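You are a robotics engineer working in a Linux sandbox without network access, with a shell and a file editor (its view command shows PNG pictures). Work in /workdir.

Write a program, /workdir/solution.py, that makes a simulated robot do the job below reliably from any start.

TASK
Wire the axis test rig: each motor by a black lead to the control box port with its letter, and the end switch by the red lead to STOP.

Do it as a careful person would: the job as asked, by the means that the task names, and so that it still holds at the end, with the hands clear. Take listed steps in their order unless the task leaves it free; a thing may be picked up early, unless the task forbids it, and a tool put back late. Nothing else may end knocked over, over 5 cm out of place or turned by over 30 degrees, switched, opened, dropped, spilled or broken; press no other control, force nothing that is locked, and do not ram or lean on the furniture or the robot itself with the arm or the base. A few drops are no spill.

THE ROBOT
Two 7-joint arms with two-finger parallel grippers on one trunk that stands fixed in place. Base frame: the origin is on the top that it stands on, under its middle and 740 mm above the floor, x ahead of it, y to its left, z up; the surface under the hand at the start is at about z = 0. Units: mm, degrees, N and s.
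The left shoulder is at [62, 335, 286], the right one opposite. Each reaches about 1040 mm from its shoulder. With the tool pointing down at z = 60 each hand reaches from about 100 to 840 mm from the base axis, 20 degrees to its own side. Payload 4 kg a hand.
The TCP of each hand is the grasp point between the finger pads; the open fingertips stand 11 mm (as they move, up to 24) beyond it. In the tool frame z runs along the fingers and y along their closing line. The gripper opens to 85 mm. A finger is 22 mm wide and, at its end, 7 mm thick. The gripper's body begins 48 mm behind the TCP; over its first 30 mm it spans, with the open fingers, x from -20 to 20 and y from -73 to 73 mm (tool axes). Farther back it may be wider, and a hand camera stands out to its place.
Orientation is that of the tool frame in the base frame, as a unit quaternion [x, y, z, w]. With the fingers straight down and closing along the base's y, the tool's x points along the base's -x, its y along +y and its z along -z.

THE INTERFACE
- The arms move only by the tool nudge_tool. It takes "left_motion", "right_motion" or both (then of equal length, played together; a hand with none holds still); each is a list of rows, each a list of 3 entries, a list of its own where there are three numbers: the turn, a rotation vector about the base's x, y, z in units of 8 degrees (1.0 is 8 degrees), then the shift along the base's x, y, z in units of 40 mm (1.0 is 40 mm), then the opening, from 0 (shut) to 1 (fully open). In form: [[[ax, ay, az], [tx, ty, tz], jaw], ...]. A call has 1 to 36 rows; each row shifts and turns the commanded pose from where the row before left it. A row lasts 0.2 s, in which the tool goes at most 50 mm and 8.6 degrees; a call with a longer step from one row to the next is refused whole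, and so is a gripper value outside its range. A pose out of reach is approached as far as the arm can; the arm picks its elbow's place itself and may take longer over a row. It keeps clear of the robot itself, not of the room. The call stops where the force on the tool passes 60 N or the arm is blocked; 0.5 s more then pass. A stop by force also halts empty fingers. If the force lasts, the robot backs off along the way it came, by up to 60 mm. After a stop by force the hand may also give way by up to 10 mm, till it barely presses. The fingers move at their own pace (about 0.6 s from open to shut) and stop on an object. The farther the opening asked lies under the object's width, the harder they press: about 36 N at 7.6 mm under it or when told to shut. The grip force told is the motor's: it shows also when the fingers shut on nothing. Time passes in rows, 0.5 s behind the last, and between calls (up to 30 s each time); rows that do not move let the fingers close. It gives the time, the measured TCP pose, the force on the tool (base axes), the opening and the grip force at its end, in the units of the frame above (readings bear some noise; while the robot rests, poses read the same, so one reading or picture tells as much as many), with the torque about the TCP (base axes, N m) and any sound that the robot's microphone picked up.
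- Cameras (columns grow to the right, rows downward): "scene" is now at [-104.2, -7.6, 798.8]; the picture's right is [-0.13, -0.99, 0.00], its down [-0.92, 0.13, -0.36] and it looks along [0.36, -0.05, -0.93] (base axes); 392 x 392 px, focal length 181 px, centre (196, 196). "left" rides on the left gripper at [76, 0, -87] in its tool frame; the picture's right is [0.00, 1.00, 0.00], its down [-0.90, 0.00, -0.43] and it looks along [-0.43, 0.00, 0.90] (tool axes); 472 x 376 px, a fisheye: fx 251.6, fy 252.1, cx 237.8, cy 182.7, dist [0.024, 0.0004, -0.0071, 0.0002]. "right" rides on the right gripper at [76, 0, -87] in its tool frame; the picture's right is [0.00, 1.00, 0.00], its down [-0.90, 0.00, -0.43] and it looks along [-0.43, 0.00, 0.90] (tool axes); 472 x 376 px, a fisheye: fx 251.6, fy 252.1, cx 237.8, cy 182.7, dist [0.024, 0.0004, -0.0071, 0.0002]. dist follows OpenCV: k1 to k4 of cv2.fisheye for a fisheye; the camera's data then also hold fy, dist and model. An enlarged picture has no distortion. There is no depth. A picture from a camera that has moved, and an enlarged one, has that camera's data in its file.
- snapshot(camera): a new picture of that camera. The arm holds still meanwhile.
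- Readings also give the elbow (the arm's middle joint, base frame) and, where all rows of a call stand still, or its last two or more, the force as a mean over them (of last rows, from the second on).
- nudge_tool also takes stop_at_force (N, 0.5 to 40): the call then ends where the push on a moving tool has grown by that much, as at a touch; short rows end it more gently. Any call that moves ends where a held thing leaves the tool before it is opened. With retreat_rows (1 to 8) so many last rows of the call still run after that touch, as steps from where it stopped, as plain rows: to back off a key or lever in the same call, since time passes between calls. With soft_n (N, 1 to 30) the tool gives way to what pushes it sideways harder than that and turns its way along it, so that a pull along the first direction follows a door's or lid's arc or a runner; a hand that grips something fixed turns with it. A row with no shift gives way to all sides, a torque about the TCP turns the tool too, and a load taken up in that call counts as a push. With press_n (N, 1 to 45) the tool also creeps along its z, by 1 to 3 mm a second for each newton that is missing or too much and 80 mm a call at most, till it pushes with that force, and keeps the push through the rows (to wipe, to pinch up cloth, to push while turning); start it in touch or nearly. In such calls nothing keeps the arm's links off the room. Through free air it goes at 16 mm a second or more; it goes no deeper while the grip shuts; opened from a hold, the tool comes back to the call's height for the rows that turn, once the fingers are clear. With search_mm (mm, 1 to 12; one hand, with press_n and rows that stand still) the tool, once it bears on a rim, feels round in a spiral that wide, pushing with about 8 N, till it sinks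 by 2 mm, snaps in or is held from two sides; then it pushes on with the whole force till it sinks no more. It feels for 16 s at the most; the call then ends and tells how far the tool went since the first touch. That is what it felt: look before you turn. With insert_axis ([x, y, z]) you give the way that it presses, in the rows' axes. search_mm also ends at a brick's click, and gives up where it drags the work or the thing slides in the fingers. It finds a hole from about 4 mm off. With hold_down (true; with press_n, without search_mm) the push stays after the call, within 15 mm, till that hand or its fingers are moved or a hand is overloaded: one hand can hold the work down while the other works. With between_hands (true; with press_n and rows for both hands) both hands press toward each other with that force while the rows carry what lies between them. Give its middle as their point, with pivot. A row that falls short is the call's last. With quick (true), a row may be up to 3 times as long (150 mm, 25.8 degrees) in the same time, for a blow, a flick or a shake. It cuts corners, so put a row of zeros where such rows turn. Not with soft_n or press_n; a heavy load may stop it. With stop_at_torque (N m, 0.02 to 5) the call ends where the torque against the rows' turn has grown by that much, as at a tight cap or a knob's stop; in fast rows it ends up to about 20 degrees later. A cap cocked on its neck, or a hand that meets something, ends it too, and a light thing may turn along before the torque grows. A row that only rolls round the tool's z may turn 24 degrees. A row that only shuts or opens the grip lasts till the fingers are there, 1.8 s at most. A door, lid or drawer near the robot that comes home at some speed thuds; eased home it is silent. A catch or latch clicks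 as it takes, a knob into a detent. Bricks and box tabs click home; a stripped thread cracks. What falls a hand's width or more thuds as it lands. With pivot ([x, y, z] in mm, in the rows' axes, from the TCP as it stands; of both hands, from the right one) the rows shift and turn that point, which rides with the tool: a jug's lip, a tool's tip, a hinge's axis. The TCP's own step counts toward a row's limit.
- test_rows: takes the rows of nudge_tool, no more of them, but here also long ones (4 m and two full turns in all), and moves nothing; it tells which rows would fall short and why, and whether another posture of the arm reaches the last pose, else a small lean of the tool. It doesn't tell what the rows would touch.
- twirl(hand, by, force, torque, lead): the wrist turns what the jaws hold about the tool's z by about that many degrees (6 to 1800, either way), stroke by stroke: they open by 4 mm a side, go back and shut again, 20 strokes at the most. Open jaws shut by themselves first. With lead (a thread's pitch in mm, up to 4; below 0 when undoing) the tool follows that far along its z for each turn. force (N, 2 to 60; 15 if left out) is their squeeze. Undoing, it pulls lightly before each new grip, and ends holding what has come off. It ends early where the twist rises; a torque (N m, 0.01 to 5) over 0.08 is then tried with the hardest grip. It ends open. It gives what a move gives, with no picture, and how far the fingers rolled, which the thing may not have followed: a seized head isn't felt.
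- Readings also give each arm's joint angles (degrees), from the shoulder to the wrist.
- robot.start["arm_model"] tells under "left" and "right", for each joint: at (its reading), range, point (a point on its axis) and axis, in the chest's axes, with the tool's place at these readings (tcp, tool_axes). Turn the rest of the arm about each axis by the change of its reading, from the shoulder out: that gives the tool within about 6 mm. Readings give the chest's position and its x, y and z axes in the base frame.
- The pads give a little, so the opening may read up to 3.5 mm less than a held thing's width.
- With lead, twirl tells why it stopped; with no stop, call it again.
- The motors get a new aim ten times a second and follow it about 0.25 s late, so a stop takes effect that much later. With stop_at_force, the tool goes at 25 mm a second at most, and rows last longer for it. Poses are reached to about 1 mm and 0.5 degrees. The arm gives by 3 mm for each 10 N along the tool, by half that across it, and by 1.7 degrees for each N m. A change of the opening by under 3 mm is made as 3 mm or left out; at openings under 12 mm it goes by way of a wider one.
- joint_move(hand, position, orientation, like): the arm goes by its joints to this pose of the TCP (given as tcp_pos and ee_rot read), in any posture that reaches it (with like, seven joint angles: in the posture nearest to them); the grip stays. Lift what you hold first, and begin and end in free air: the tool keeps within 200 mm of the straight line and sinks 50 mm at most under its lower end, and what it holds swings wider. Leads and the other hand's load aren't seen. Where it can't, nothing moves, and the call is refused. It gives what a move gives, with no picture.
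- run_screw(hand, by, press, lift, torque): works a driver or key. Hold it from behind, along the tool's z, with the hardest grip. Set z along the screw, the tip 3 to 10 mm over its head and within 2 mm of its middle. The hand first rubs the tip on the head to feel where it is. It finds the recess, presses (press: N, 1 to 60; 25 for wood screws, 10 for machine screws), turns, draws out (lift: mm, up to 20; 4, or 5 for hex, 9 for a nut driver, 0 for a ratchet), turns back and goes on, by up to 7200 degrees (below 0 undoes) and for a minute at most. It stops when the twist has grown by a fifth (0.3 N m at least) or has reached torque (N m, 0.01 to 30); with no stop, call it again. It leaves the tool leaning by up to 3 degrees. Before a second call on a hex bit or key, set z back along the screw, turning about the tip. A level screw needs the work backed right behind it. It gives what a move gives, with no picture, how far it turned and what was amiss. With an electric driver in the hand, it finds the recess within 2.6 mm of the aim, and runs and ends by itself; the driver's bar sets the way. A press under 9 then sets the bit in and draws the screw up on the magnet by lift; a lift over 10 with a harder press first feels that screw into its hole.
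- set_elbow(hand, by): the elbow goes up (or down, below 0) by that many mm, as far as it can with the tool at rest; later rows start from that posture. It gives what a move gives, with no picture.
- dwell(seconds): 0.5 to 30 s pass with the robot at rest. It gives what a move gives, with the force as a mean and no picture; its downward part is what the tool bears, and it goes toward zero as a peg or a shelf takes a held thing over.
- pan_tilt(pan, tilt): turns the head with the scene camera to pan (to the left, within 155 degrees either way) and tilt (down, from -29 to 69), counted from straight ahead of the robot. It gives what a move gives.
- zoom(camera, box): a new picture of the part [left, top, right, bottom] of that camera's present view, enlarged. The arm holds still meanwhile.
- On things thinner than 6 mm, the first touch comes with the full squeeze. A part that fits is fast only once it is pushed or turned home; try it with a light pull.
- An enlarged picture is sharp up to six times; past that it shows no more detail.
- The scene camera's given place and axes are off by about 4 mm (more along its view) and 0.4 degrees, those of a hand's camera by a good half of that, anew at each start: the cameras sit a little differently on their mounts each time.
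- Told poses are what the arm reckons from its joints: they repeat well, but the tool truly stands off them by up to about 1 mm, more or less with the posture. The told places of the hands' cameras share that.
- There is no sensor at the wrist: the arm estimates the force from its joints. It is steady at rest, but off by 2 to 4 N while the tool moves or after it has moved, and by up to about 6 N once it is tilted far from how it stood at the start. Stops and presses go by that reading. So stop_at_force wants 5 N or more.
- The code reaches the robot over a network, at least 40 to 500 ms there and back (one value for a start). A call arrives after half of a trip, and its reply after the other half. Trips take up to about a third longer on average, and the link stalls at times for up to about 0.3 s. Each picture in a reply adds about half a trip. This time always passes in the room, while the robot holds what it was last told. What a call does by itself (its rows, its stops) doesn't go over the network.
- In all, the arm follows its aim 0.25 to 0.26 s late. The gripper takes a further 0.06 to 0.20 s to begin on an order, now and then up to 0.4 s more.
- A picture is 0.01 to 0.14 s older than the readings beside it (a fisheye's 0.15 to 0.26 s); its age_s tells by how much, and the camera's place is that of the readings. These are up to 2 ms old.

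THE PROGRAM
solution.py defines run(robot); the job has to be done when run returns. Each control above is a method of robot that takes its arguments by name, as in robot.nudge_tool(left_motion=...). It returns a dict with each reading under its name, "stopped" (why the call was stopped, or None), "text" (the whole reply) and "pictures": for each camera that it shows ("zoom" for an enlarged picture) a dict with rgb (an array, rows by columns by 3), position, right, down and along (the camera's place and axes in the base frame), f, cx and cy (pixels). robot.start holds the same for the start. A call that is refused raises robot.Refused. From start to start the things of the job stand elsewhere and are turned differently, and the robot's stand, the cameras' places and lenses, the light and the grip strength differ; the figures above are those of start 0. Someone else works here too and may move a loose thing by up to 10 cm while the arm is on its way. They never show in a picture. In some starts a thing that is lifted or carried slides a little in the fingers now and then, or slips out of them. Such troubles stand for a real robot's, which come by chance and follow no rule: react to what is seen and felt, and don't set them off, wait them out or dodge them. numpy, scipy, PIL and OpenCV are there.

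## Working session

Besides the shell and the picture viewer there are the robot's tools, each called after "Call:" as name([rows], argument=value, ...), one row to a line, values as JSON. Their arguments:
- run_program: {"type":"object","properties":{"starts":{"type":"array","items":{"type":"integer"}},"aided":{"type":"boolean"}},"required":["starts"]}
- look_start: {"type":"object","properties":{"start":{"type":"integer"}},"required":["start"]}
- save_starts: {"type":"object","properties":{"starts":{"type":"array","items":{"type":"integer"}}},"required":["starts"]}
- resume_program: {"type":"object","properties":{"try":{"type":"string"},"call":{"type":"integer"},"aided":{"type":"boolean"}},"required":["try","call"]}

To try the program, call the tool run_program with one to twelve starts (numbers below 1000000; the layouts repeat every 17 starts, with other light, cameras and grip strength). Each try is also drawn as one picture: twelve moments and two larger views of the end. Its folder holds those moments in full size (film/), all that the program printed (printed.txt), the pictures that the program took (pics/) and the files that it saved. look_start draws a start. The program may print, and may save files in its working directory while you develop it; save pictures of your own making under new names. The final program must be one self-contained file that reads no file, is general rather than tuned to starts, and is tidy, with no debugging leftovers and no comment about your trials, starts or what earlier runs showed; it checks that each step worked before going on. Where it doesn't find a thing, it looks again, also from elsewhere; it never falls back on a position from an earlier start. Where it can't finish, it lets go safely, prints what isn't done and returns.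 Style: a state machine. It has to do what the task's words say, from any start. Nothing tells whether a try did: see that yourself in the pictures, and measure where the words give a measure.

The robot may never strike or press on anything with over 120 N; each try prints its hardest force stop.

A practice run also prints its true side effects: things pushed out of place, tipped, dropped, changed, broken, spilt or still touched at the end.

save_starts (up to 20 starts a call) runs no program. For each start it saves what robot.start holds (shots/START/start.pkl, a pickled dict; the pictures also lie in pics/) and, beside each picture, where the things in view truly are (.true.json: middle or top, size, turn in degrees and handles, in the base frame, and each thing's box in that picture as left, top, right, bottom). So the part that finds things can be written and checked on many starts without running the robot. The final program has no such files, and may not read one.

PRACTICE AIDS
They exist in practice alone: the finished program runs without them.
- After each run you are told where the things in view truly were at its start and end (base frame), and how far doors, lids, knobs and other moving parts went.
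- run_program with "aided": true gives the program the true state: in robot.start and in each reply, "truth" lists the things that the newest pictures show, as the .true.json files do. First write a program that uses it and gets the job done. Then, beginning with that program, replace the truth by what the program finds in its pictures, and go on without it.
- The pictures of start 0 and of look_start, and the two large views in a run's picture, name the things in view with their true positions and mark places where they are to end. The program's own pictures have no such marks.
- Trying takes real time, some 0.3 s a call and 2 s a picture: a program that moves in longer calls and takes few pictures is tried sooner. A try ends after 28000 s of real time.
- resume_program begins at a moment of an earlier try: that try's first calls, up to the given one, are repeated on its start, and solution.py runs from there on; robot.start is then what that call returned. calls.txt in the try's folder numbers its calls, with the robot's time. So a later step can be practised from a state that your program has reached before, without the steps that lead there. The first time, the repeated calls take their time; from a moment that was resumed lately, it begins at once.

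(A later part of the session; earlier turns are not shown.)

View /workdir/dev/a.png

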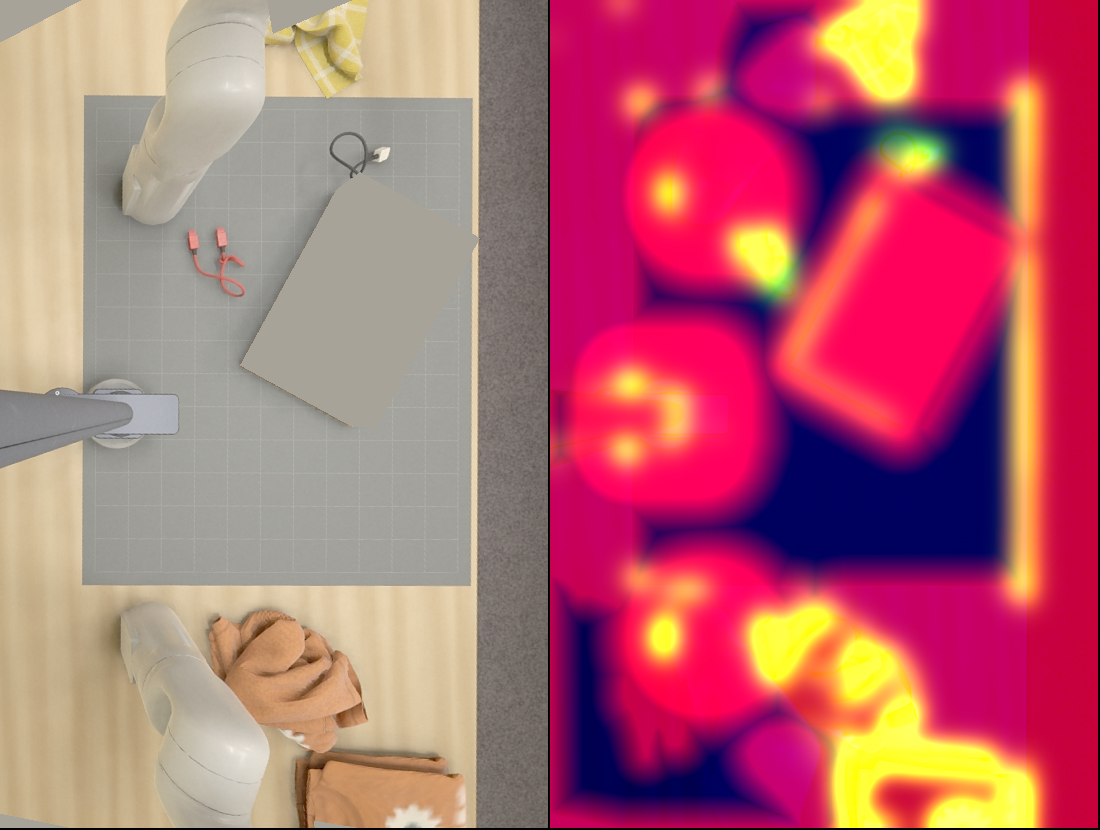

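```bash
cd /workdir; wc -l src/*; cat src/65_table.py
```

```text
    17 src/00_head.py
    67 src/10_geometry.py
    83 src/20_arm.py
   276 src/30_motion.py
   124 src/40_camera.py
    57 src/45_topview.py
   192 src/50_rig.py
   172 src/55_plug.py
   134 src/57_held.py
   254 src/60_plan.py
   124 src/65_table.py
   106 src/67_stray.py
   710 src/70_job.py
  2316 total

# ---------------------------------------------------------------- the table

TILES = [np.array([x, y, 0.0]) for x in (30, 430) for y in (-400, 0, 400)]
SPOTS = grid(step((370, 0, 0)), 240, 320, 40).reshape(-1, 3)


class Table:
    """What lies on the table round the rig, and where there is room."""

    def __init__(self, pictures, rig, mover):
        self.view = view = TopView(pictures, TABLE_MIDDLE + 8 * UP, TABLE_HALF, 1.5, [rig.body])
        self.rig, self.mover = rig, mover
        ground = np.log(cv2.medianBlur(view.rgb.astype(np.uint8), 45) + 8.0)
        off_rig = box_distance(*rig.body, view.points)
        mat = np.median(ground[(off_rig > 25) & (off_rig < 70) & view.seen], axis=0)
        small = np.abs(np.log(cv2.GaussianBlur(view.rgb, (0, 0), 1) + 8) - ground).max(-1) > 0.3
        foreign = (np.abs(ground - mat).max(-1) > 0.38) | ~view.seen
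        self.litter = cv2.GaussianBlur(np.float32(small), (0, 0), 20 / view.pitch)
        self.margin = ndimage.distance_transform_edt(np.pad(~foreign, 1))[1:-1, 1:-1] * view.pitch

    def plugs(self, colour):
        return [plug for plug in find_plugs(self.view, colour) if plug.score > 0.45]

    def crowding(self, plug):
        """From 0 to 1: how much cord lies where the fingers would come down on a plug."""
        points = apply(plug.pose, list(itertools.product([0], (-21, -17, -13, 13, 17, 21), range(-20, 21, 3))))
        cords = np.maximum(self.view.marks["black"], self.view.marks["red"])
        return min(1, 6 * self.view.at(cords, points).mean())

    def gap(self, points, berth=0):
        """How far points are from the mat's edge, and from a berth round where the robot stands."""
        robot = [box_distance(T, half, points + 30 * UP) - 40 for T, half in self.mover.post]
        robot += [norm((points - arm.column[0])[..., :2], axis=-1) - 80 for arm in self.mover.arms.values()]
        return np.minimum(np.minimum.reduce(robot) - berth, self.view.at(self.margin, points))

    def room(self, points):
        """Up to 0 for free spots that hands can work at; the lower, the more crowded or cramped."""
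        gap = np.minimum(self.gap(points, 50), box_distance(*self.rig.body, points) - 25)
        return -np.maximum(50 - gap, 0) / 25 - 5 * self.view.at(self.litter, points)

    def drops(self, port, hang):
        """Where a hand might stand as the far plug of its lead touches the table, with worth, the best first."""
        options = list(itertools.product(range(-100, 101, 20), (0.62, 0.72, 0.82)))
        ways = np.array([step(turn=(0, 0, a))[:3, :3] @ port[:3, 1] for a, _ in options])
        spots = port[:3, 3] * [1, 1, 0] + ways * [[far * (hang + 25)] for _, far in options]
        worth = self.room(spots) + 0.5 * self.room(spots + 25 * ways) + 0.3 * self.room(spots - 40 * ways)
        worth -= [abs(a) / 250 + 1.5 * (1 - far) for a, far in options]
        picks = np.array([[grasps(Plug("white", pose(spot + 6 * UP, way, UP)), True)[0][0]]
                          for spot, way in zip(spots, ways)])
        eases = np.array([self.mover.postures(hand, picks)[2] for hand in HANDS])
        worth += (eases.max(0) - 3) + 0.1 * (eases.min(0) > 0)
        return [(worth[k] - worth.max(), spots[k] + (hang + 25) * UP) for k in np.argsort(-worth)[:8]]

    def lay_corners(self, grip, start, anchor):
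        """Ways to lay a held plug down with its lead behind it, and their worth.

        The last corner is an excursion on the way down, where a plugged-in lead would be drawn taut."""
        resting = moved(grip.resting, -(grip.resting @ grip.frame)[:3, 3] * [1, 1, 0] + 1.5 * UP)
        ahead = unit(((resting @ grip.frame)[:3, 2] + 0.3 * resting[:3, 0]) * [1, 1, 0])
        turns = np.array([step(turn=(0, 0, a)) for a in range(0, 360, 30)])
        room_up = HIGH - start[2, 3] if anchor is None else anchor.reach - 40 - norm(start[:3, 3] - anchor.point)
        risen = moved(start, UP * max(0, min(room_up, (HIGH if anchor is None else 190) - start[2, 3])))
        spots, turns = np.repeat(SPOTS, len(turns), 0), np.tile(turns, (len(SPOTS), 1, 1))
        ways = turns[:, :3, :3] @ ahead
        worth = self.room(spots) + self.room(spots + 60 * ways) / 2 - norm(spots - [400, 0, 0], axis=1) / 500
        if anchor is None:
            worth += sum(self.room(spots - back * ways) for back in (60, 120, 180)) / 3 + np.abs(ways[:, 1]) / 5
        else:
            away = (spots - anchor.point) * [1, 1, 0]
            worth += 2 * np.sum(unit(away) * ways, axis=1) - 99 * (norm(away, axis=1) > anchor.reach - 25)
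            worth += norm(away, axis=1) / 100 + np.minimum(box_distance(*self.rig.body, spots), 130) / 60
            worth += self.room(spots) - 5 * self.view.at(self.litter, spots)
        rank = np.argsort(np.argsort(-worth.reshape(len(SPOTS), -1))).ravel()
        found = []
        for k in np.argsort(99 * (rank > 3) - worth)[:120]:
            down = moved(turns[k] @ resting, spots[k])
            over = moved(down, (HANG + 35) * UP - 170 * ways[k] if anchor is None else 130 * UP)
            above = moved(over, UP * max(0, risen[2, 3] - over[2, 3]))
            low = moved(down, 25 * UP)
            found.append((worth[k], [start, risen, above, over, low, down, low]))
            if anchor:
                taut = anchor.point + (anchor.reach + 100) * unit(away[k]) + 20 * UP
                found.append((worth[k] + 2.5, found[-1][1][:-1] + [moved(low, taut - spots[k] - 25 * UP)]))
        return found

    def trail_corners(self, grip, start, hang):
        """Ways to trail a crumpled lead onto the table, with the hand leaning aside, and then to pull."""
        ways = np.array([heading(SIDE[grip.hand] * a) for a in range(50, 131, 20)])
        spots, ways = np.repeat(SPOTS, len(ways), 0), np.tile(ways, (len(SPOTS), 1))
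        worth = sum(self.room(spots + along * ways) for along in (-50, 0, 50, 120))
        worth -= norm((spots - [420, 0, 0]) * [1, 0.6, 0], axis=1) / 300
        found = []
        for k in np.argsort(-worth)[:80]:
            low = pose(spots[k] + 90 * ways[k] + 45 * UP, ways[k] - 1.3 * UP, UP) @ inv(grip.frame)
            over = moved(low, max(hang - 30, 30) * UP - 100 * ways[k])
            found.append((worth[k], [start, moved(over, UP * (start - over)[2, 3]), over, low,
                                     moved(low, 290 * unit(ways[k] + 0.7 * UP))]))
        return found

    def pinches(self, picture, place, grip):
        """Tool poses that would pinch the trailed lead, and their worth: best are its far plug and far strands."""
        view = TopView([picture], place * [1, 1, 0] + 4 * UP, (130, 130), 1)
        cord = CORD_COLOUR[grip.colour]
        marks = view.marks[cord] * view.seen
        dy, dx = np.gradient(cv2.GaussianBlur(marks, (0, 0), 1))
        xx, xy, yy = (cv2.GaussianBlur(part, (0, 0), 4) for part in (dx * dx, dx * dy, dy * dy))
        across, single = np.degrees(np.arctan2(2 * xy, xx - yy)) / 2, np.hypot(2 * xy, xx - yy) / (xx + yy + 1e-3)
        found = [(view.points[cell], heading(across[cell] + 90), 0.5 * single[cell])
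                 for cell in peaks(cv2.GaussianBlur(marks, (0, 0), 1.5) * (1 + 0.1 * single), 9, 0.55)]
        found += [(plug.middle, plug.pose[:3, 2], 1.5 * plug.score) for plug in find_plugs(view, grip.colour)]
        before = cv2.dilate(np.max(list(self.view.marks.values()), axis=0), disc(7))
        holder = np.r_[self.mover.balls(grip.hand)[0], (self.mover.tool(grip.hand) @ grip.frame)[None, :3, 3]]
        options = []
        for point, along, worth in found:
            hidden = norm(np.cross(unit(point - picture.eye), holder - picture.eye), axis=1) < np.r_[RADII + 5, 28]
            on_mat = self.view.at(self.margin, point[None])[0] > 5 and box_distance(*self.rig.body, point) > 20
            if on_mat and norm((point - place)[:2]) < 125 and not hidden.any():
                worth += norm((point - holder[-1])[:2]) / 100 - 3 * self.view.at(before, point[None])[0]
                options.append((worth, pose(point * [1, 1, 0], -UP, along)))
        return [(worth - abs(turn) / 100 - abs(lean) / 50,
                 T @ step(turn=(0, 0, turn + flip)) @ step(turn=(0, lean, 0)) @ step((0, 0, -FINGERTIP - abs(lean) / 7)))
                for worth, T in sorted(options, key=lambda option: -option[0])[:12]
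                for turn, flip, lean in itertools.product((0, -35, 35), (0, 180), (0, -18, 18))]
```

```bash
cd /workdir; cat src/70_job.py
```

```text
# ---------------------------------------------------------------- the job

MOST_SETBACKS = 40
MOST_ROUNDS = 22  # how often the work on one plug may be begun
MOST_MISSES = 5  # pushes at a socket, before the plug is laid down and taken anew
# Pushes (N), each with a twist of the plug (degrees); they are tried in turn until it snaps home.
PUSHES = ((18, 0), (25, 0), (25, 3), (25, -6), (25, 9), (25, -12), (25, 6), (32, 0), (39, 0), (45, 0))
GIVE = 0.15  # mm that the arm yields to each newton across the tool; along it, twice that
ON_RIM = 6.7  # a lightly pressed plug that stands higher than this has not found its slot
# How far a plug may have shifted and turned in the fingers since it was last seen.
UNMOVED, NUDGED, SLID = (0.3, 0.3, 0.3, 0.5, 0.5, 0.5), (2.5, 1.5, 2.5, 3, 8, 3), (8, 2, 8, 4, 40, 8)


class Job:
    """The state machine: each state is a method that returns the next one."""

    def __init__(self, robot):
        self.robot = robot
        self.mover = Mover(robot)
        self.eyes = Eyes(robot, self.mover)
        self.rig = self.table = self.planner = None
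        self.pairs = []  # ports with the sockets that they are to be wired to
        self.pair = ()  # the two in work
        self.target = self.anchor = None  # the socket to fill, and where the lead's other end is seated
        self.loose = []  # the plugs of the target's colour that lie about
        self.strangers = []  # those that lay there before the lead in work was laid out
        self.landing = None  # where that lead's free plug was laid
        self.hang = HANG  # how far that plug hung below the other
        self.sights = None  # the pictures of a search, once there has been one in this round
        self.pick = self.grip = self.pulled = self.posture = self.way = self.slot = None
        self.phantoms = []  # what looked like a plug from afar but not from near
        self.shunned = []  # places where picking went wrong, and with which hand
        self.setbacks = self.stuck = 0
        self.rounds = self.tugs = self.doubts = self.misses = self.sweeps = self.pulls = 0  # with the plug in work
        self.crumpled = CRUMPLED  # lowered with each try at straightening its lead
        self.chance = np.random.default_rng(0)

    def run(self):
        state = self.find_rig
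        while state and self.setbacks <= MOST_SETBACKS and self.rounds <= MOST_ROUNDS:
            dbg("STATE", state.__name__)
            try:
                state = state()
            except (Setback, self.robot.Refused) as why:
                print(f"{state.__name__}: {why}")
                self.setbacks += 1
                self.tugs += bool(self.grip and self.mover.now["stopped"])
                state = self.recover
        if state:
            self.give_up()
        undone = sum(not socket.filled for pair in self.pairs for socket in pair)
        print("All leads are wired." if self.pairs and not undone else
              f"Not done: {undone} plugs are not in their sockets." if self.pairs else
              "Not done: the rig and its letters could not be made out.")

    # -- looking

    def from_head(self):
        return [self.eyes.take("scene", tile, 240) for tile in TILES]

    def overview(self):
        for hand in HANDS:
            self.mover.park(hand)
        return self.from_head()

    def look_from(self, hand, target, radius, distance, yaw, lean):
        """A hand's picture of a place, from as near to that direction as the arm can get; or None."""
        changes = np.array(list(itertools.product((0, 50), (0, -25, 25), (0, -15, 15), (0, -15, 15))))
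        poses = np.array([view_pose(target, *(change + [distance, yaw, lean, 0])) for change in changes])
        try:
            self.mover.go_to_one(hand, poses[:, None], -np.abs(changes) @ (1 / np.array([200, 100, 50, 60])))
        except Setback:
            return None
        return self.eyes.take(hand, target, radius)

    def closer_overview(self):
        """Pictures of the table by the hands, which see behind what hides things from the head."""
        pictures = []
        for hand, spots in (("left", TILES[1:3] + TILES[5:]), ("right", TILES[:1] + TILES[3:5])):
            for spot in spots:
                spot = spot * [1, 0.7, 1] + [60, 0, 0]
                pictures.append(self.look_from(hand, spot, 260, 400, 50 * self.setbacks, 15))
            self.mover.park(hand)
        return [picture for picture in pictures if picture]

    def all_round(self, middle, distance, radius=150):
        """Pictures of a place by the head and by both hands."""
        pictures = [self.eyes.take("scene", middle, radius + 20)]
        for hand in HANDS:
            for yaw, lean in ((90, 20), (0, -5), (270, 20), (180, 0)):
                pictures.append(self.look_from(hand, middle, radius, distance, yaw + 10 * self.setbacks, lean))
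            self.mover.park(hand)
        return [picture for picture in pictures if picture]

    def find_rig(self):
        """Finds the rig, measures its sockets from all round and reads the letters."""
        for look in (self.overview, self.closer_overview):
            T, red_port = find_box(look())
            if T is not None:
                break
        else:
            raise Setback("the control box is not to be seen")
        rig = Rig(T, red_port)
        self.mover.things = [rig.body]
        pictures = self.all_round(apply(T, (0, 0, 55)), 330 if self.rig else 230)
        if self.rig:
            self.rig.find_again(T, pictures)
            return self.look_over
        if not (rig.calibrate(pictures, self.eyes.fixes, 18) and rig.find_parts(pictures)
                and rig.calibrate(pictures, self.eyes.fixes, 4)):
            raise Setback("the rig's sockets are not all to be seen")
        self.pairs = rig.pairs(pictures)
        if not self.pairs:
            raise Setback("the letters are not legible")
        self.rig, rig.bare = rig, (pictures, rig.pose)
        dbg("RIG", rig.pose[:3, 3], [(a.spot, b.spot) for a, b in self.pairs], self.eyes.fixes)
        return self.survey

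    def survey(self):
        """Makes sure that the rig stands where it stood."""
        pictures = self.overview()
        T, _ = find_box(pictures)
        dbg("BOX", T is not None and ((T - self.rig.pose)[:2, 3], turn_between(T, self.rig.pose)[2]))
        show(pictures[3:5] if self.rig.pose[1, 3] < 0 else pictures[4:6])
        if T is not None and not self.rig.stands_at(T):
            return self.find_rig
        return self.look_over(pictures)

    def look_over(self, pictures=None):
        """Looks over the table and chooses the next socket."""
        pictures = pictures or self.overview()
        self.mover.things, self.stuck = [self.rig.body], 0
        self.table = Table(pictures, self.rig, self.mover)
        open_pairs = [pair for pair in self.pairs if not all(socket.filled for socket in pair)]
        if self.mover.pops or not open_pairs:
            return self.inspect
        if sum(socket.filled for socket in self.pair) != 1:
            self.pair = max(open_pairs, key=lambda pair: any(socket.filled for socket in pair))
            self.landing = self.rig.at(min(self.pair, key=lambda socket: socket.filled))[:3, 3]
        self.target, other = sorted(self.pair, key=lambda socket: socket.filled)
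        self.rounds += 1
        socket = self.rig.at(self.target)
        if other.filled:
            reach = max(min(TETHER, self.hang + 45) - 10 * self.tugs, norm(self.target.spot - other.spot) + 20, 190)
            self.anchor, drops = Anchor(apply(self.rig.at(other), (BODY + BOOT + 10) * UP), reach), [(0, None)]
        else:
            self.anchor, drops = None, self.table.drops(socket, HANG)
        self.planner = Planner(self.mover, socket, self.anchor, drops)
        self.loose, self.sights = self.table.plugs(self.target.colour), None
        dbg("TARGET", self.target.spot, drops)
        return self.choose

    def search(self):
        """Looks for the plugs again, from close by."""
        self.sights = self.closer_overview() if self.anchor is None else self.all_round(self.anchor.point, 330, 250)
        self.loose = Table(self.sights, self.rig, self.mover).plugs(self.target.colour)
        return self.choose

    def inspect(self):
        """Looks whether every plug is still in its socket."""
        pictures = self.all_round(apply(self.rig.pose, (0, 0, 55)), 330)
        show(pictures)
        emptied, self.mover.pops = self.rig.emptied(pictures, self.mover.pops), 0
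        for socket in emptied:
            socket.filled = False
        if emptied:
            raise Setback("a plug has come out of its socket")
        return None if all(socket.filled for pair in self.pairs for socket in pair) else self.look_over

    # -- picking

    def candidates(self):
        """The loose plugs that would do for the target."""
        dbg("PLUGS", [(p.middle[:2].round().tolist(), round(float(p.score), 2)) for p in self.loose])
        plugs = [plug for plug in self.loose if plug.score > 0.8 or not any(map(plug.lies_like, self.phantoms))]
        if self.anchor is None:
            count = sum(socket.colour == self.target.colour and not socket.filled
                        for pair in self.pairs for socket in pair)
            return plugs[:count + 1]
        new = [plug for plug in plugs if norm(plug.middle - self.anchor.point) < 330
               and norm(plug.middle - self.landing) < 200 and not any(map(plug.lies_like, self.strangers))]
        return sorted(new, key=lambda plug: norm(plug.middle - self.landing) - 200 * plug.score)[:1]

    def tries(self, plug, hands=HANDS):
        """How often picking has gone wrong where this plug lies."""
        return sum(norm(plug.middle - place) < 20 and hand in hands for place, hand in self.shunned)

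    def plan_pick(self, hand, plug, by_front, tries):
        """After several failures the plug is first laid elsewhere."""
        return None if by_front and tries % 5 > 2 else self.planner.pick(hand, plug, by_front, tries)

    def choose(self):
        """Chooses a plug, a hand and a grasp; a plug that shows less clearly has to wait."""
        plugs = self.candidates()
        tries = min(map(self.tries, plugs), default=0)
        if tries > 1 and not self.sights:
            return self.search
        if tries > 3 and tries % 2 == 0 and self.anchor:
            return self.fetch
        for clear, by_front in itertools.product((True, False), repeat=2):
            picks = [self.plan_pick(hand, set_down(plug, plug.middle + UP), by_front, self.tries(plug))
                     for plug in plugs if (plug.score - 0.04 * self.tries(plug) > 0.7) == clear for hand in HANDS]
            picks = [pick for pick in picks if pick]
            if picks:
                self.pick = max(picks, key=lambda pick: (
                    pick.worth + 4 * pick.plug.score - self.table.crowding(pick.plug)
                    - self.tries(pick.plug) - self.tries(pick.plug, [pick.hand]) / 2))
                dbg("PICK", self.pick.hand, self.pick.plug.middle, self.pick.worth, by_front)
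                return self.measure
        return self.search if not self.sights else self.fetch if self.anchor else self.find_none

    def find_none(self):
        """Forgets what was ruled out, so that the next round looks at everything again."""
        self.rounds += 1
        self.phantoms.clear()
        self.shunned += [(plug.middle, None) for plug in self.loose]
        raise Setback(f"no {self.target.colour} plug is to be had")

    def look_closely(self, hand, plug, tries):
        """The plug as a hand sees it from where it stands and from aside; None if there is no plug."""
        mover, over = self.mover, self.mover.tool(hand)
        pictures = [self.eyes.take(hand, plug.middle, 60)]
        shifts = np.array([100 * heading(a) + rise * UP for a in range(0, 360, 30) for rise in (20, 60)])
        sides = np.array([blend(over, moved(over, shift), 3) for shift in shifts])
        _, ease = mover.try_out(hand, sides)
        sight = unit((sides[:, -1] @ CAMERA_IN_TOOL)[:, :3, 3] - plug.middle)
        worth = np.minimum(ease, 0.4) + sight[:, 2] - 2 * sight @ unit(pictures[0].eye - plug.middle)
        worth += np.abs(shifts @ over[:3, 1]) / 500 - np.maximum(shifts @ over[:3, 0], 0) / 100
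        worth += 0.3 * tries * self.chance.random(len(sides))
        worth -= 2 * (box_distance(*self.rig.body, sides[:, -1, :3, 3] * [1, 1, 0]) < 20)
        guard = GUARD if box_distance(*self.rig.body, plug.middle) < 60 else None
        mover.attempt(hand, sides[np.argmax(worth + 9 * (ease > 0))], guard=guard)
        pictures.append(self.eyes.take(hand, plug.middle, 60))
        mover.follow(hand, [over], guard=guard)
        first = spot_plug(pictures[0], plug)
        second = first and spot_plug(pictures[1], first)
        found = second and measure_plug(pictures, [first, second])
        dbg("FIT lying", found and (found.score, found.pose[:3].T.ravel()))
        show(pictures, found)
        return found if found and found.score > 0.45 else None

    def measure(self):
        """Looks at the chosen plug from two sides and plans the grasp anew."""
        hand, tries = self.pick.hand, self.tries(self.pick.plug)
        self.shunned.append((self.pick.plug.middle, hand))
        self.mover.reach(hand, pick_path(self.pick.grasp, self.anchor)[0], self.pick.posture)
        plug = self.look_closely(hand, self.pick.plug, tries)
        if not plug:
            self.phantoms.append(self.pick.plug)
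            raise Setback("there is no plug where one was seen")
        if plug.score < 0.55:
            raise Setback("the plug's outline is unclear")
        self.pick = (self.pick.by_front and self.plan_pick(hand, plug, True, tries)
                     or self.plan_pick(hand, plug, False, tries))
        if not self.pick:
            raise Setback("the plug lies awkwardly for this hand")
        return self.pick_up

    def stray_grabs(self):
        """The best ways to grab a stray plug or its cord: worth, pose, opening, the piece and how far along it is."""
        colour, near = self.target.colour, self.anchor.point
        strays = [(plug.score - 0.03 * self.tries(plug), plug)
                  for plug in find_strays(self.sights, self.table, colour, near)
                  if all(norm((plug.middle - other.middle)[:2]) > 15 for other in self.strangers)]
        dbg("STRAYS", [(p.middle, round(float(s), 2)) for s, p in strays])
        score, plug = max(strays, key=lambda stray: stray[0], default=(0, None))
        holds = [(plug, CORD, 1.5, 3)] * bool(score > 0.48) + [
            (piece, along, along / CORD - piece.pose[2, 2] ** 2, 10)
            for piece, along in cord_holds(self.sights, colour, near)]
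        options = [(worth + bonus - 0.6 * self.tries(piece) + 0.2 * self.chance.random(), T, opening, piece, along)
                   for piece, along, bonus, depth in holds for worth, T, opening in grabs(piece, self.rig, depth)]
        return sorted(options, key=lambda option: -option[0])[:60]
< truncated lines 275-410 >
...p.roll((0, 180, 90, 270), 1 - self.pulls):
            picture = self.look_from(helper, self.landing, 150, 260, yaw, 0)
            options = self.table.pinches(picture, self.landing, self.grip) if picture else []
            show_pinches(picture, options)
            if options:
                break
        else:
            raise Setback("the trailed lead is not to be seen")
        paths = np.array([[moved(T, 70 * UP), moved(T, 35 * UP), T] for _, T in options])
        mover.set_jaw(helper, 32)
        k = mover.go_to_one(helper, paths, 3 * np.array([worth for worth, _ in options]))
        mover.follow(helper, [moved(paths[k, -1], 20 * UP)], 10, GUARD)
        mover.attempt(helper, [moved(paths[k, -1], -2 * UP)], 2.5, 5)
        mover.set_jaw(helper, 0)
        dbg("PINCH", k, options[k][0], mover.tool(helper)[:3, 3], mover.width(helper))
        return self.pull

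    def pull(self):
        """Draws the cord taut. Once the whole of it has been, lifts the lead to lay it down anew."""
        mover, hand, helper = self.mover, self.grip.hand, OTHER[self.grip.hand]
        taut = 0
        if mover.width(helper) > 1.2:
            mover.attempt(hand, [self.pulled], 4, 7)
            self.landing = mover.tool(helper)[:3, 3] * [1, 1, 0]
            cord = (mover.tool(hand) @ self.grip.frame)[:3, 3] - self.landing
            taut = norm(cord) if mover.now["stopped"] else np.inf
            dbg("PULLED", norm(cord), taut)
            mover.attempt(hand, [moved(mover.tool(hand), -25 * unit(cord))], 10)
        self.let_go(helper)
        self.withdraw(helper)
        self.check_grip()
        if taut < 290 and self.pulls < 4:
            return self.pinch
        mover.park(helper)
        tool = mover.tool(hand)
        lifts = [moved(tool, UP * (HIGH - tool[2, 3]) - [0, SIDE[hand] * back, 0]) for back in (100, 200, 0)]
        mover.follow(hand, [mover.freest(hand, lifts)], 25, GUARD)
        self.check_grip()
        return self.lay_down

    # -- handing over

    def present(self):
        """Holds the plug out to where the other hand can get behind it."""
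        mover, giver = self.mover, self.grip.hand
        for _, _, way, self.posture in self.planner.meetings(self.grip, mover.joints(giver), mover.tool(giver)[None]):
            if mover.in_reach(giver, np.concatenate([way, way[-1:] @ RETREAT])):
                mover.follow(giver, way, 30, GUARD)
                self.check_grip()
                return self.size_up if self.anchor is None else self.hand_over
        raise Setback("the hands can't meet")

    def see_held(self, *cameras):
        """Measures how the plug sits in the fingers, as the first camera has it.

        One camera alone tells less than two did. Then the old pose stands while it fits nearly as well,
        and at first also where a cord hides the plug."""
        self.mover.rest()
        self.check_grip()
        grip = self.grip
        tool = self.mover.tool(grip.hand)
        pictures = [self.eyes.take(camera, apply(tool @ grip.frame, (0, 0, -6)), 35) for camera in cameras]
        fits = [fit_held(pictures, grip.colour, grip.roll, tool @ grip.frame, spread)
                for spread in (UNMOVED, NUDGED, SLID)]
        scores = np.array([score for _, score in fits]) + (0, 0.02, 0)
        if len(cameras) == 1:
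            scores += np.r_[0.13, -0.15 * (scores[1:] < 0.63)]
        frame, score = fits[scores.argmax()][0], scores.max()
        dbg("FIT held", cameras, (100 * scores).round(), (inv(tool @ grip.frame) @ frame)[:3, 3], turn_between(np.eye(4), inv(tool @ grip.frame) @ frame))
        show_held(pictures, grip, frame, score)
        if score < 0.44 + 0.06 * len(cameras) - 0.02 * min(self.doubts, 4):
            if len(cameras) > 1 or self.misses > 1:
                self.doubts += 1
                raise Setback("the plug is not to be made out in the fingers")
        else:
            grip.frame = inv(tool) @ frame

    def hand_over(self):
        mover, grip = self.mover, self.grip
        giver, taker = grip.hand, OTHER[grip.hand]
        mover.set_jaw(taker, 38)
        mover.reach(taker, mover.tool(giver) @ grip.frame @ TAKEN @ BACKED, self.posture)
        self.see_held(taker, giver)
        covered = -apply(inv(grip.frame), [(-11, 0, FINGERTIP), (-11, 0, FINGERTIP - 16)])[:, 2].min()
        pitch = grip.frame[2, 2]
        dbg("COVERED", covered, pitch)
        if not (2 < covered < 11.5 and -0.6 < pitch < 0.5):
            raise Setback("the plug has slid too far in the fingers")
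        tool = mover.tool(giver)
        held = tool @ grip.frame
        axis = held[:3, 2] - max(pitch - 0.17, 0) * tool[:3, 2]
        tips = apply(held, (0, 0, -covered - 2.5))
        take = pose(tips, axis, np.cross(tool[:3, 1], axis)) @ step((0, 0, -FINGERTIP))
        mover.follow(taker, [take @ BACKED, take @ step((0, 0, -15))], 20, GUARD)
        mover.follow(taker, [take], 5, GUARD)
        mover.set_jaw(taker, 0)
        if abs(mover.width(taker) - mover.width(giver)) > 1.5:
            raise Setback(f"the fingers closed to {mover.width(taker)} mm, not on the plug alone")
        self.grip = rear_grip(taker, grip.colour, inv(take) @ held, grip.roll)
        self.let_go(giver, RETREAT)
        self.see_held(taker, giver)
        self.let_go(giver)
        mover.park(giver)
        return self.carry

    # -- plugging in

    def carry(self):
        mover, hand = self.mover, self.grip.hand
        if self.anchor is None:
            self.strangers = self.loose + Table(self.from_head(), self.rig, mover).plugs(self.grip.colour)
            self.planner.drops = self.table.drops(self.rig.at(self.target), self.hang) + [
                (worth - 0.6, drop) for worth, drop in self.planner.drops]
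        for way, drop in self.planner.carries(hand, mover.tool(hand), self.grip.plug)[:10]:
            if mover.in_reach(hand, np.concatenate([way, moved(way[-1:], -HOVER * UP)])):
                self.way = way
                mover.follow(hand, way, 25, GUARD)
                if self.anchor is None:
                    self.landing = drop * [1, 1, 0]
                    dbg("DROP", drop)
                self.misses = self.sweeps = 0
                return self.aim_plug
        raise Setback("the arm can't take the plug to the socket")

    def aim_plug(self):
        """Lines the plug up with the slot, as the hand's own camera sees both."""
        hand = self.grip.hand
        self.see_held(hand)
        socket = self.rig.at(self.target)
        picture = self.eyes.take(hand, socket[:3, 3], 40)
        pixel = find_slot(picture, socket, self.target.colour, 11)
        dbg("SLOTSCORE", slot_scores(picture, socket, self.target.colour, (2, 2))[0].max())
        if pixel is not None:
            ray = picture.ray(pixel)
            found = picture.eye + ray * (socket[2, 3] - picture.eye[2]) / ray[2]
            dbg("SLOT", found - socket[:3, 3])
            socket[:3, 3] = found
        show([picture] * (pixel is None))
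        self.slot = socket
        return self.sweep if pixel is None and self.sweeps < 2 + 2 * self.misses else self.insert

    @property
    def seat(self):
        """The tool pose at which the held plug would be home."""
        tool = self.mover.tool(self.grip.hand)
        hover = min(hover_poses(self.slot, self.grip.plug), key=lambda T: norm(turn_between(T, tool)))
        return moved(hover, -HOVER * UP)

    def sweep(self):
        """Wipes the plug's tip across the socket, to push aside a cord that lies on it."""
        mover, hand = self.mover, self.grip.hand
        way = 21 * self.seat[:3, :3] @ heading((0, 180, 90, 270)[self.sweeps % 4] + 45 * (self.sweeps // 4))
        self.sweeps += 1
        low = moved(self.seat, (TONGUE + 1.5) * UP)
        mover.follow(hand, [moved(low, 20 * UP - way)], 10, GUARD)
        mover.attempt(hand, [moved(low, -way), moved(low, way)], 4, 5)
        mover.follow(hand, [moved(mover.tool(hand), 20 * UP), moved(self.seat, HOVER * UP)], 10, GUARD)
        return self.aim_plug

    def press(self, force, shift=(0, 0, 0), twist=0, **options):
        """Presses the held plug down, with a shift sideways and a twist; gives how high it then stands."""
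        hand = self.grip.hand
        count = max(4, abs(twist))
        rows = [[[0, 0, twist / 8 / count], [shift[0] / 40 / count, shift[1] / 40 / count, 0], 0]] * count
        if twist:
            options["pivot"] = (self.mover.tool(hand)[:3, :3] @ self.grip.frame[:3, 3]).tolist()
        self.mover.send(hand, rows + [[[0, 0, 0], [0, 0, 0], 0]] * 6, press_n=force, insert_axis=[0, 0, -1], **options)
        dbg("PUSH", force, twist, "search_mm" in options, (inv(self.seat) @ self.mover.tool(hand))[:3, 3], "snap" in self.mover.now["text"])
        return self.mover.tool(hand)[2, 3] - self.seat[2, 3]

    def press_home(self, height, foot, idle):
        """Presses harder and harder until the plug snaps home, then takes the load off; gives its height.

        Under the push the arm also gives sideways, which would cock the plug; that is steered out.
        A plug that sticks all the same is twisted a little to and fro."""
        mover, hand = self.mover, self.grip.hand
        for push, twist in PUSHES:
            if mover.snaps or height < -3.5 or (push > 25 and height > min(ON_RIM - 2 + self.misses, ON_RIM)):
                break
            drift = (mover.tool(hand) - foot) @ self.grip.frame[:, 3] - GIVE * np.r_[mover.force(hand) - idle, 0]
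            height = self.press(push, np.clip(-drift, -1.5, 1.5).tolist(), twist)
        for _ in range(4):
            load = (mover.force(hand) - idle)[2]
            if load > 5:
                mover.send(hand, [[[0, 0, 0], [0, 0, 2 * GIVE * load / 40], 0]])
        return height

    def holds_fast(self):
        """Tries to lift the plug with a light pull; tells whether it stayed in the slot."""
        mover, hand = self.mover, self.grip.hand
        before = mover.tool(hand)
        mover.attempt(hand, [moved(self.seat, HOVER * UP)], 2.5, GUARD)
        if (mover.tool(hand) - before)[2, 3] > 5 or before[2, 3] - self.seat[2, 3] > ON_RIM - 2:
            return False
        mover.attempt(hand, [before], 2.5)
        return True

    def insert(self):
        """Feels the plug into the slot and presses it home."""
        mover, hand = self.mover, self.grip.hand
        start = moved(self.seat, (TONGUE + 4) * UP)
        mover.follow(hand, [start], 10, GUARD)
        mover.settle(hand, start)
        mover.rest()
        idle, mover.snaps = mover.force(hand), 0
        dbg("START", (inv(self.seat) @ mover.tool(hand))[:3, 3], turn_between(self.seat, mover.tool(hand)))
        mover.attempt(hand, [self.seat], 5, 6)
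        dbg("TOUCH", (inv(self.seat) @ mover.tool(hand))[:3, 3])
        foot = mover.tool(hand)
        height = self.press(12)
        if not mover.snaps and height > ON_RIM:
            height = self.press(18, search_mm=3.5)
            foot = mover.tool(hand)
        height = self.press_home(height, foot, idle)
        if mover.snaps:
            return self.release
        if self.holds_fast():
            return self.regrip
        self.misses += 1
        if self.misses >= MOST_MISSES or height < -3.5:
            raise Setback("the plug does not go in")
        return self.aim_plug

    def regrip(self):
        """Takes a fresh, upright hold of a plug that sticks in its slot, and presses it again."""
        mover, hand, roll = self.mover, self.grip.hand, self.grip.roll
        self.grip = rear_grip(hand, self.grip.colour, inv(TAKEN), roll)
        mover.set_jaw(hand, 28)
        mover.attempt(hand, [moved(self.seat, 2 * UP)], 3, GUARD)
        mover.rest()
        idle = mover.force(hand)
        mover.set_jaw(hand, 0)
        self.check_grip()
        self.press_home(2, mover.tool(hand), idle)
        if mover.snaps or self.holds_fast():
            return self.release
        raise Setback("the plug does not go in")

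    def release(self):
        """Lets go of the seated plug and slips the hand sideways out of the cord's arch."""
        mover, hand = self.mover, self.grip.hand
        self.target.filled, self.grip, self.way = True, None, None
        self.shunned.clear()
        self.rounds, self.tugs, self.doubts, self.crumpled = 0, 0, 0, CRUMPLED
        mover.set_jaw(hand, 28)
        aside, out = side_path(mover.tool(hand))
        away = 0 if self.anchor is None else 35 * unit((aside[:3, 3] - self.anchor.point) * [1, 1, 0])
        mover.attempt(hand, [aside, moved(out, away)], 4, 7)
        self.withdraw(hand)
        return self.survey

    def withdraw(self, hand):
        """Raises a hand; where a cord holds it back, it yields, sinks a little and turns out of the loop."""
        mover = self.mover
        for turn, lean in ((80, 0), (0, 35), (-140, 0), (0, -35), (140, 0), (80, 0)):
            if mover.back_off(hand, 6):
                return
            pull = mover.force(hand) * [1, 1, 0]
            dbg("SNAG", mover.force(hand), pull @ mover.tool(hand)[:3, :3])
            mover.attempt(hand, [moved(mover.tool(hand), np.clip(6 * pull, -20, 20) - 30 * UP)], 5, 7)
            side = 1 if self.anchor is None else -np.sign(apply(inv(mover.tool(hand)), self.anchor.point)[1])
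            mover.attempt(hand, [mover.tool(hand) @ step(turn=(side * lean, 0, side * turn))], 10, 7)
            ahead = -25 if pull @ mover.tool(hand)[:3, 0] < -2 else 40
            mover.attempt(hand, [mover.tool(hand) @ step((ahead, 0, 0))], 10, 7)
        raise Setback(f"the {hand} hand is caught in a cord")

    def clear_away(self, hand):
        if self.mover.jaw[hand] < 1:
            self.let_go(hand)
        self.withdraw(hand)
        self.mover.park(hand)

    def recover(self):
        """Gets the hands free after a setback. A plug that is still held is laid down, or else let go."""
        mover = self.mover
        self.stuck += 1
        if self.grip and self.way is not None:
            mover.retrace(self.grip.hand, self.way)
        if self.grip and self.stuck > 3:
            tool = mover.tool(self.grip.hand)
            mover.attempt(self.grip.hand, [moved(tool, UP * min(0, 130 - tool[2, 3]))], 5, 6)
        if self.grip and (self.stuck > 3 or mover.width(self.grip.hand) < THICK - 2.5):
            self.grip = None
        self.way = None
        for hand in HANDS:
            if not (self.grip and self.grip.hand == hand):
                self.clear_away(hand)
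        return self.lay_down if self.grip else self.survey if self.rig else self.find_rig

    def give_up(self):
        """Lays down what is held and takes the hands away."""
        with contextlib.suppress(Setback, self.robot.Refused):
            if self.recover() == self.lay_down:
                self.lay_down()
        for hand in HANDS:
            with contextlib.suppress(Setback, self.robot.Refused):
                self.clear_away(hand)


def run(robot):
    Job(robot).run()
```

```bash
cd /workdir; sed -n 272,412p src/70_job.py
```

```text
        options = [(worth + bonus - 0.6 * self.tries(piece) + 0.2 * self.chance.random(), T, opening, piece, along)
                   for piece, along, bonus, depth in holds for worth, T, opening in grabs(piece, self.rig, depth)]
        return sorted(options, key=lambda option: -option[0])[:60]

    def fetch(self):
        """Grabs a stray plug from above, or else its cord, to lay it on the table."""
        mover, options = self.mover, self.stray_grabs()
        if not options:
            return self.find_none
        worth = np.array([option[0] for option in options])
        nears = [T @ step((0, 0, -max(90 - T[2, 3], 35))) for _, T, *_ in options]
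        paths = np.array([[moved(T, UP * max(220 - T[2, 3], 0)), T] for T in nears])
        eases = {hand: mover.postures(hand, paths)[2] for hand in HANDS}
        hand = max(HANDS, key=lambda h: (eases[h] + worth - 9 * (eases[h] < 0)).max() + self.chance.random() / 2)
        k = mover.go_to_one(hand, paths, 2 * worth)
        _, grab, opening, piece, along = options[k]
        self.shunned.append((piece.middle, hand))
        mover.set_jaw(hand, opening)
        if not mover.attempt(hand, [nears[k], grab @ step((0, 0, np.clip(grab[2, 3] - 26, 0, 4)))], 3, 5):
            mover.attempt(hand, [mover.tool(hand) @ step((0, 0, finger_reach(opening) - FINGERTIP - 2))])
        mover.set_jaw(hand, 0)
        dbg("GRAB", along, piece.middle, piece.pose[:3, 2], worth[k], grab[:3, 2], (inv(grab) @ mover.tool(hand))[:3, 3], mover.width(hand))
        if not (THICK - 4.5 if along == CORD else 1.2) < mover.width(hand) < BODY + TONGUE:
            raise Setback("the fingers missed the stray lead")
        frame = inv(mover.tool(hand)) @ piece.pose
        mover.attempt(hand, [nears[k], moved(nears[k], UP * max(0, 130 - nears[k][2, 3]))], 4, GUARD)
        if mover.now["stopped"]:
            raise Setback("what the fingers have grabbed does not come up")
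        self.grip = Grip(hand, piece.colour, frame, 0, ASLANT if along == CORD else UPRIGHT)
        self.anchor.reach = min(self.anchor.reach, along)
        return self.lay_down

    def pick_up(self):
        mover, hand, plug = self.mover, self.pick.hand, self.pick.plug
        path = pick_path(self.pick.grasp, self.anchor)
        mover.reach(hand, path[0], self.pick.posture)
        if not mover.in_reach(hand, route(path)):
            raise Setback("the arm can't get down to the plug")
        pictures = [self.eyes.take(hand, plug.middle, 40)]
        fresh = fit_plug(pictures, plug.colour, plug.pose, (0.5, 3, 3, 1, 1, 1), 5)
        dbg("FIT again", fresh.score, fresh.middle - plug.middle)
        if fresh.score < 0.5:
            raise Setback("the plug has been moved")
        grasp = moved(self.pick.grasp, (fresh.middle - plug.middle) * [1, 1, 0])
        grip = lying_grip(hand, fresh, grasp)
        mover.set_jaw(hand, opening_for(fresh, grasp))
        mover.follow(hand, [grasp @ step((0, 0, -18))], 10, GUARD)
        if not mover.attempt(hand, [grasp], 5, GUARD) and norm((mover.tool(hand) - grasp)[:3, 3]) > 2.5:
            raise Setback("the fingers came down on something")
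        mover.set_jaw(hand, 0)
        grip.roll = 90 * (mover.width(hand) < (WIDE[plug.colour] + THICK) / 2 + 0.3)
        if not -1.2 < mover.width(hand) - grip.width < (1.6 if self.pick.by_front else 5):
            raise Setback(f"the fingers closed to {mover.width(hand)} mm, not on the plug alone")
        self.grip = grip
        mover.follow(hand, path[2:], 25, GUARD)
        self.check_grip()
        return self.present if self.pick.by_front else self.lay_down

    def check_grip(self):
        if self.mover.width(self.grip.hand) < THICK - 2.5:
            self.grip = None
            raise Setback("the plug slipped out of the fingers")

    def lay_down(self):
        """Lays the held plug on a free part of the table.

        A plugged-in lead is drawn taut for a moment, or it would spring back when it is let go."""
        mover, hand = self.mover, self.grip.hand

        def plan():
            options = self.table.lay_corners(self.grip, mover.tool(hand), self.anchor)
            return mover.best_way(hand, options, (4, 12, 2, 3, 1, 3),
                                  lambda paths: cord_worth(paths[:, :-3], self.grip.frame, self.anchor))

        try:
            corners = plan()
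        except Setback:
            if mover.tool(hand)[2, 3] < HIGH - 20:
                raise
            mover.unwind(hand)
            corners = plan()
        _, risen, above, over, low, down, taut = corners
        mover.follow(hand, [risen], 5, 6)
        mover.follow(hand, route([risen, above, over, low]), 30, GUARD)
        if taut is not low:
            mover.attempt(hand, [taut], 3, 7)
            dbg("STRETCH", norm(mover.tool(hand)[:3, 3] - self.anchor.point), mover.force(hand), mover.now["stopped"])
            mover.attempt(hand, [low], 15)
        mover.attempt(hand, [down], 5, 7)
        self.landing = (down @ self.grip.frame)[:3, 3]
        dbg("LAID", self.landing, taut is not low)
        self.grip = None
        self.let_go(hand)
        self.withdraw(hand)
        return self.survey

    def let_go(self, hand, way=step((0, 0, -60))):
        """Opens the fingers a little and draws them back."""
        mover = self.mover
        mover.set_jaw(hand, max(mover.width(hand), 28))
        ways = [way] + [step((x, y, -40)) for x in (0, 25, -20) for y in (0, -4, 4)]
        mover.attempt(hand, [mover.freest(hand, mover.tool(hand) @ np.array(ways))], 10, GUARD)

    # -- straightening

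    def size_up(self):
        """Finds out how far the lead hangs down, by watching what moves along with the hand."""
        mover, grip = self.mover, self.grip
        tool = mover.tool(grip.hand)
        shifts = [length * heading(SIDE[grip.hand] * a) for length in (130, 90) for a in (90, -90, 60, -60, 120, -120)]
        aside = mover.freest(grip.hand, [moved(tool, shift) for shift in shifts])
        behind = -60 * unit(tool[:3, 0] * [1, 1, 0])
        points = [(T @ grip.frame)[:3, 3] + behind for T in (tool, aside)]
        pictures = []
        for goal in (aside, tool):
            pictures.append(self.eyes.take("scene", np.mean(points, axis=0) - 140 * UP, 270))
            mover.follow(grip.hand, [goal], 20, GUARD)
        self.check_grip()
        hang = measure_hang(pictures, points, grip.colour)
        dbg_hang(hang, pictures, points)
        self.hang = np.clip(hang - 15, 170, HANG) if hang else HANG
        return self.trail if (hang or 150) < self.crumpled else self.hand_over

    def trail(self):
        """Trails a crumpled lead onto the table, where the other hand can pinch it."""
        mover, grip = self.mover, self.grip
        self.crumpled = min(self.crumpled - 25, 165)
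        options = self.table.trail_corners(grip, mover.tool(grip.hand), 110)
        corners = mover.best_way(grip.hand, options, (12, 2, 2, 3), lambda paths: 0)
        mover.follow(grip.hand, route(corners[:-1]), 25, GUARD)
        self.check_grip()
        self.landing, self.pulled, self.pulls = (corners[-3] @ grip.frame)[:3, 3] * [1, 1, 0], corners[-1], 0
        return self.pinch

    def pinch(self):
        """Takes hold of the trailed lead, as near to its far end as there is room."""
        mover, helper = self.mover, OTHER[self.grip.hand]
        self.pulls += 1
        for yaw in np.roll((0, 180, 90, 270), 1 - self.pulls):
            picture = self.look_from(helper, self.landing, 150, 260, yaw, 0)
            options = self.table.pinches(picture, self.landing, self.grip) if picture else []
```

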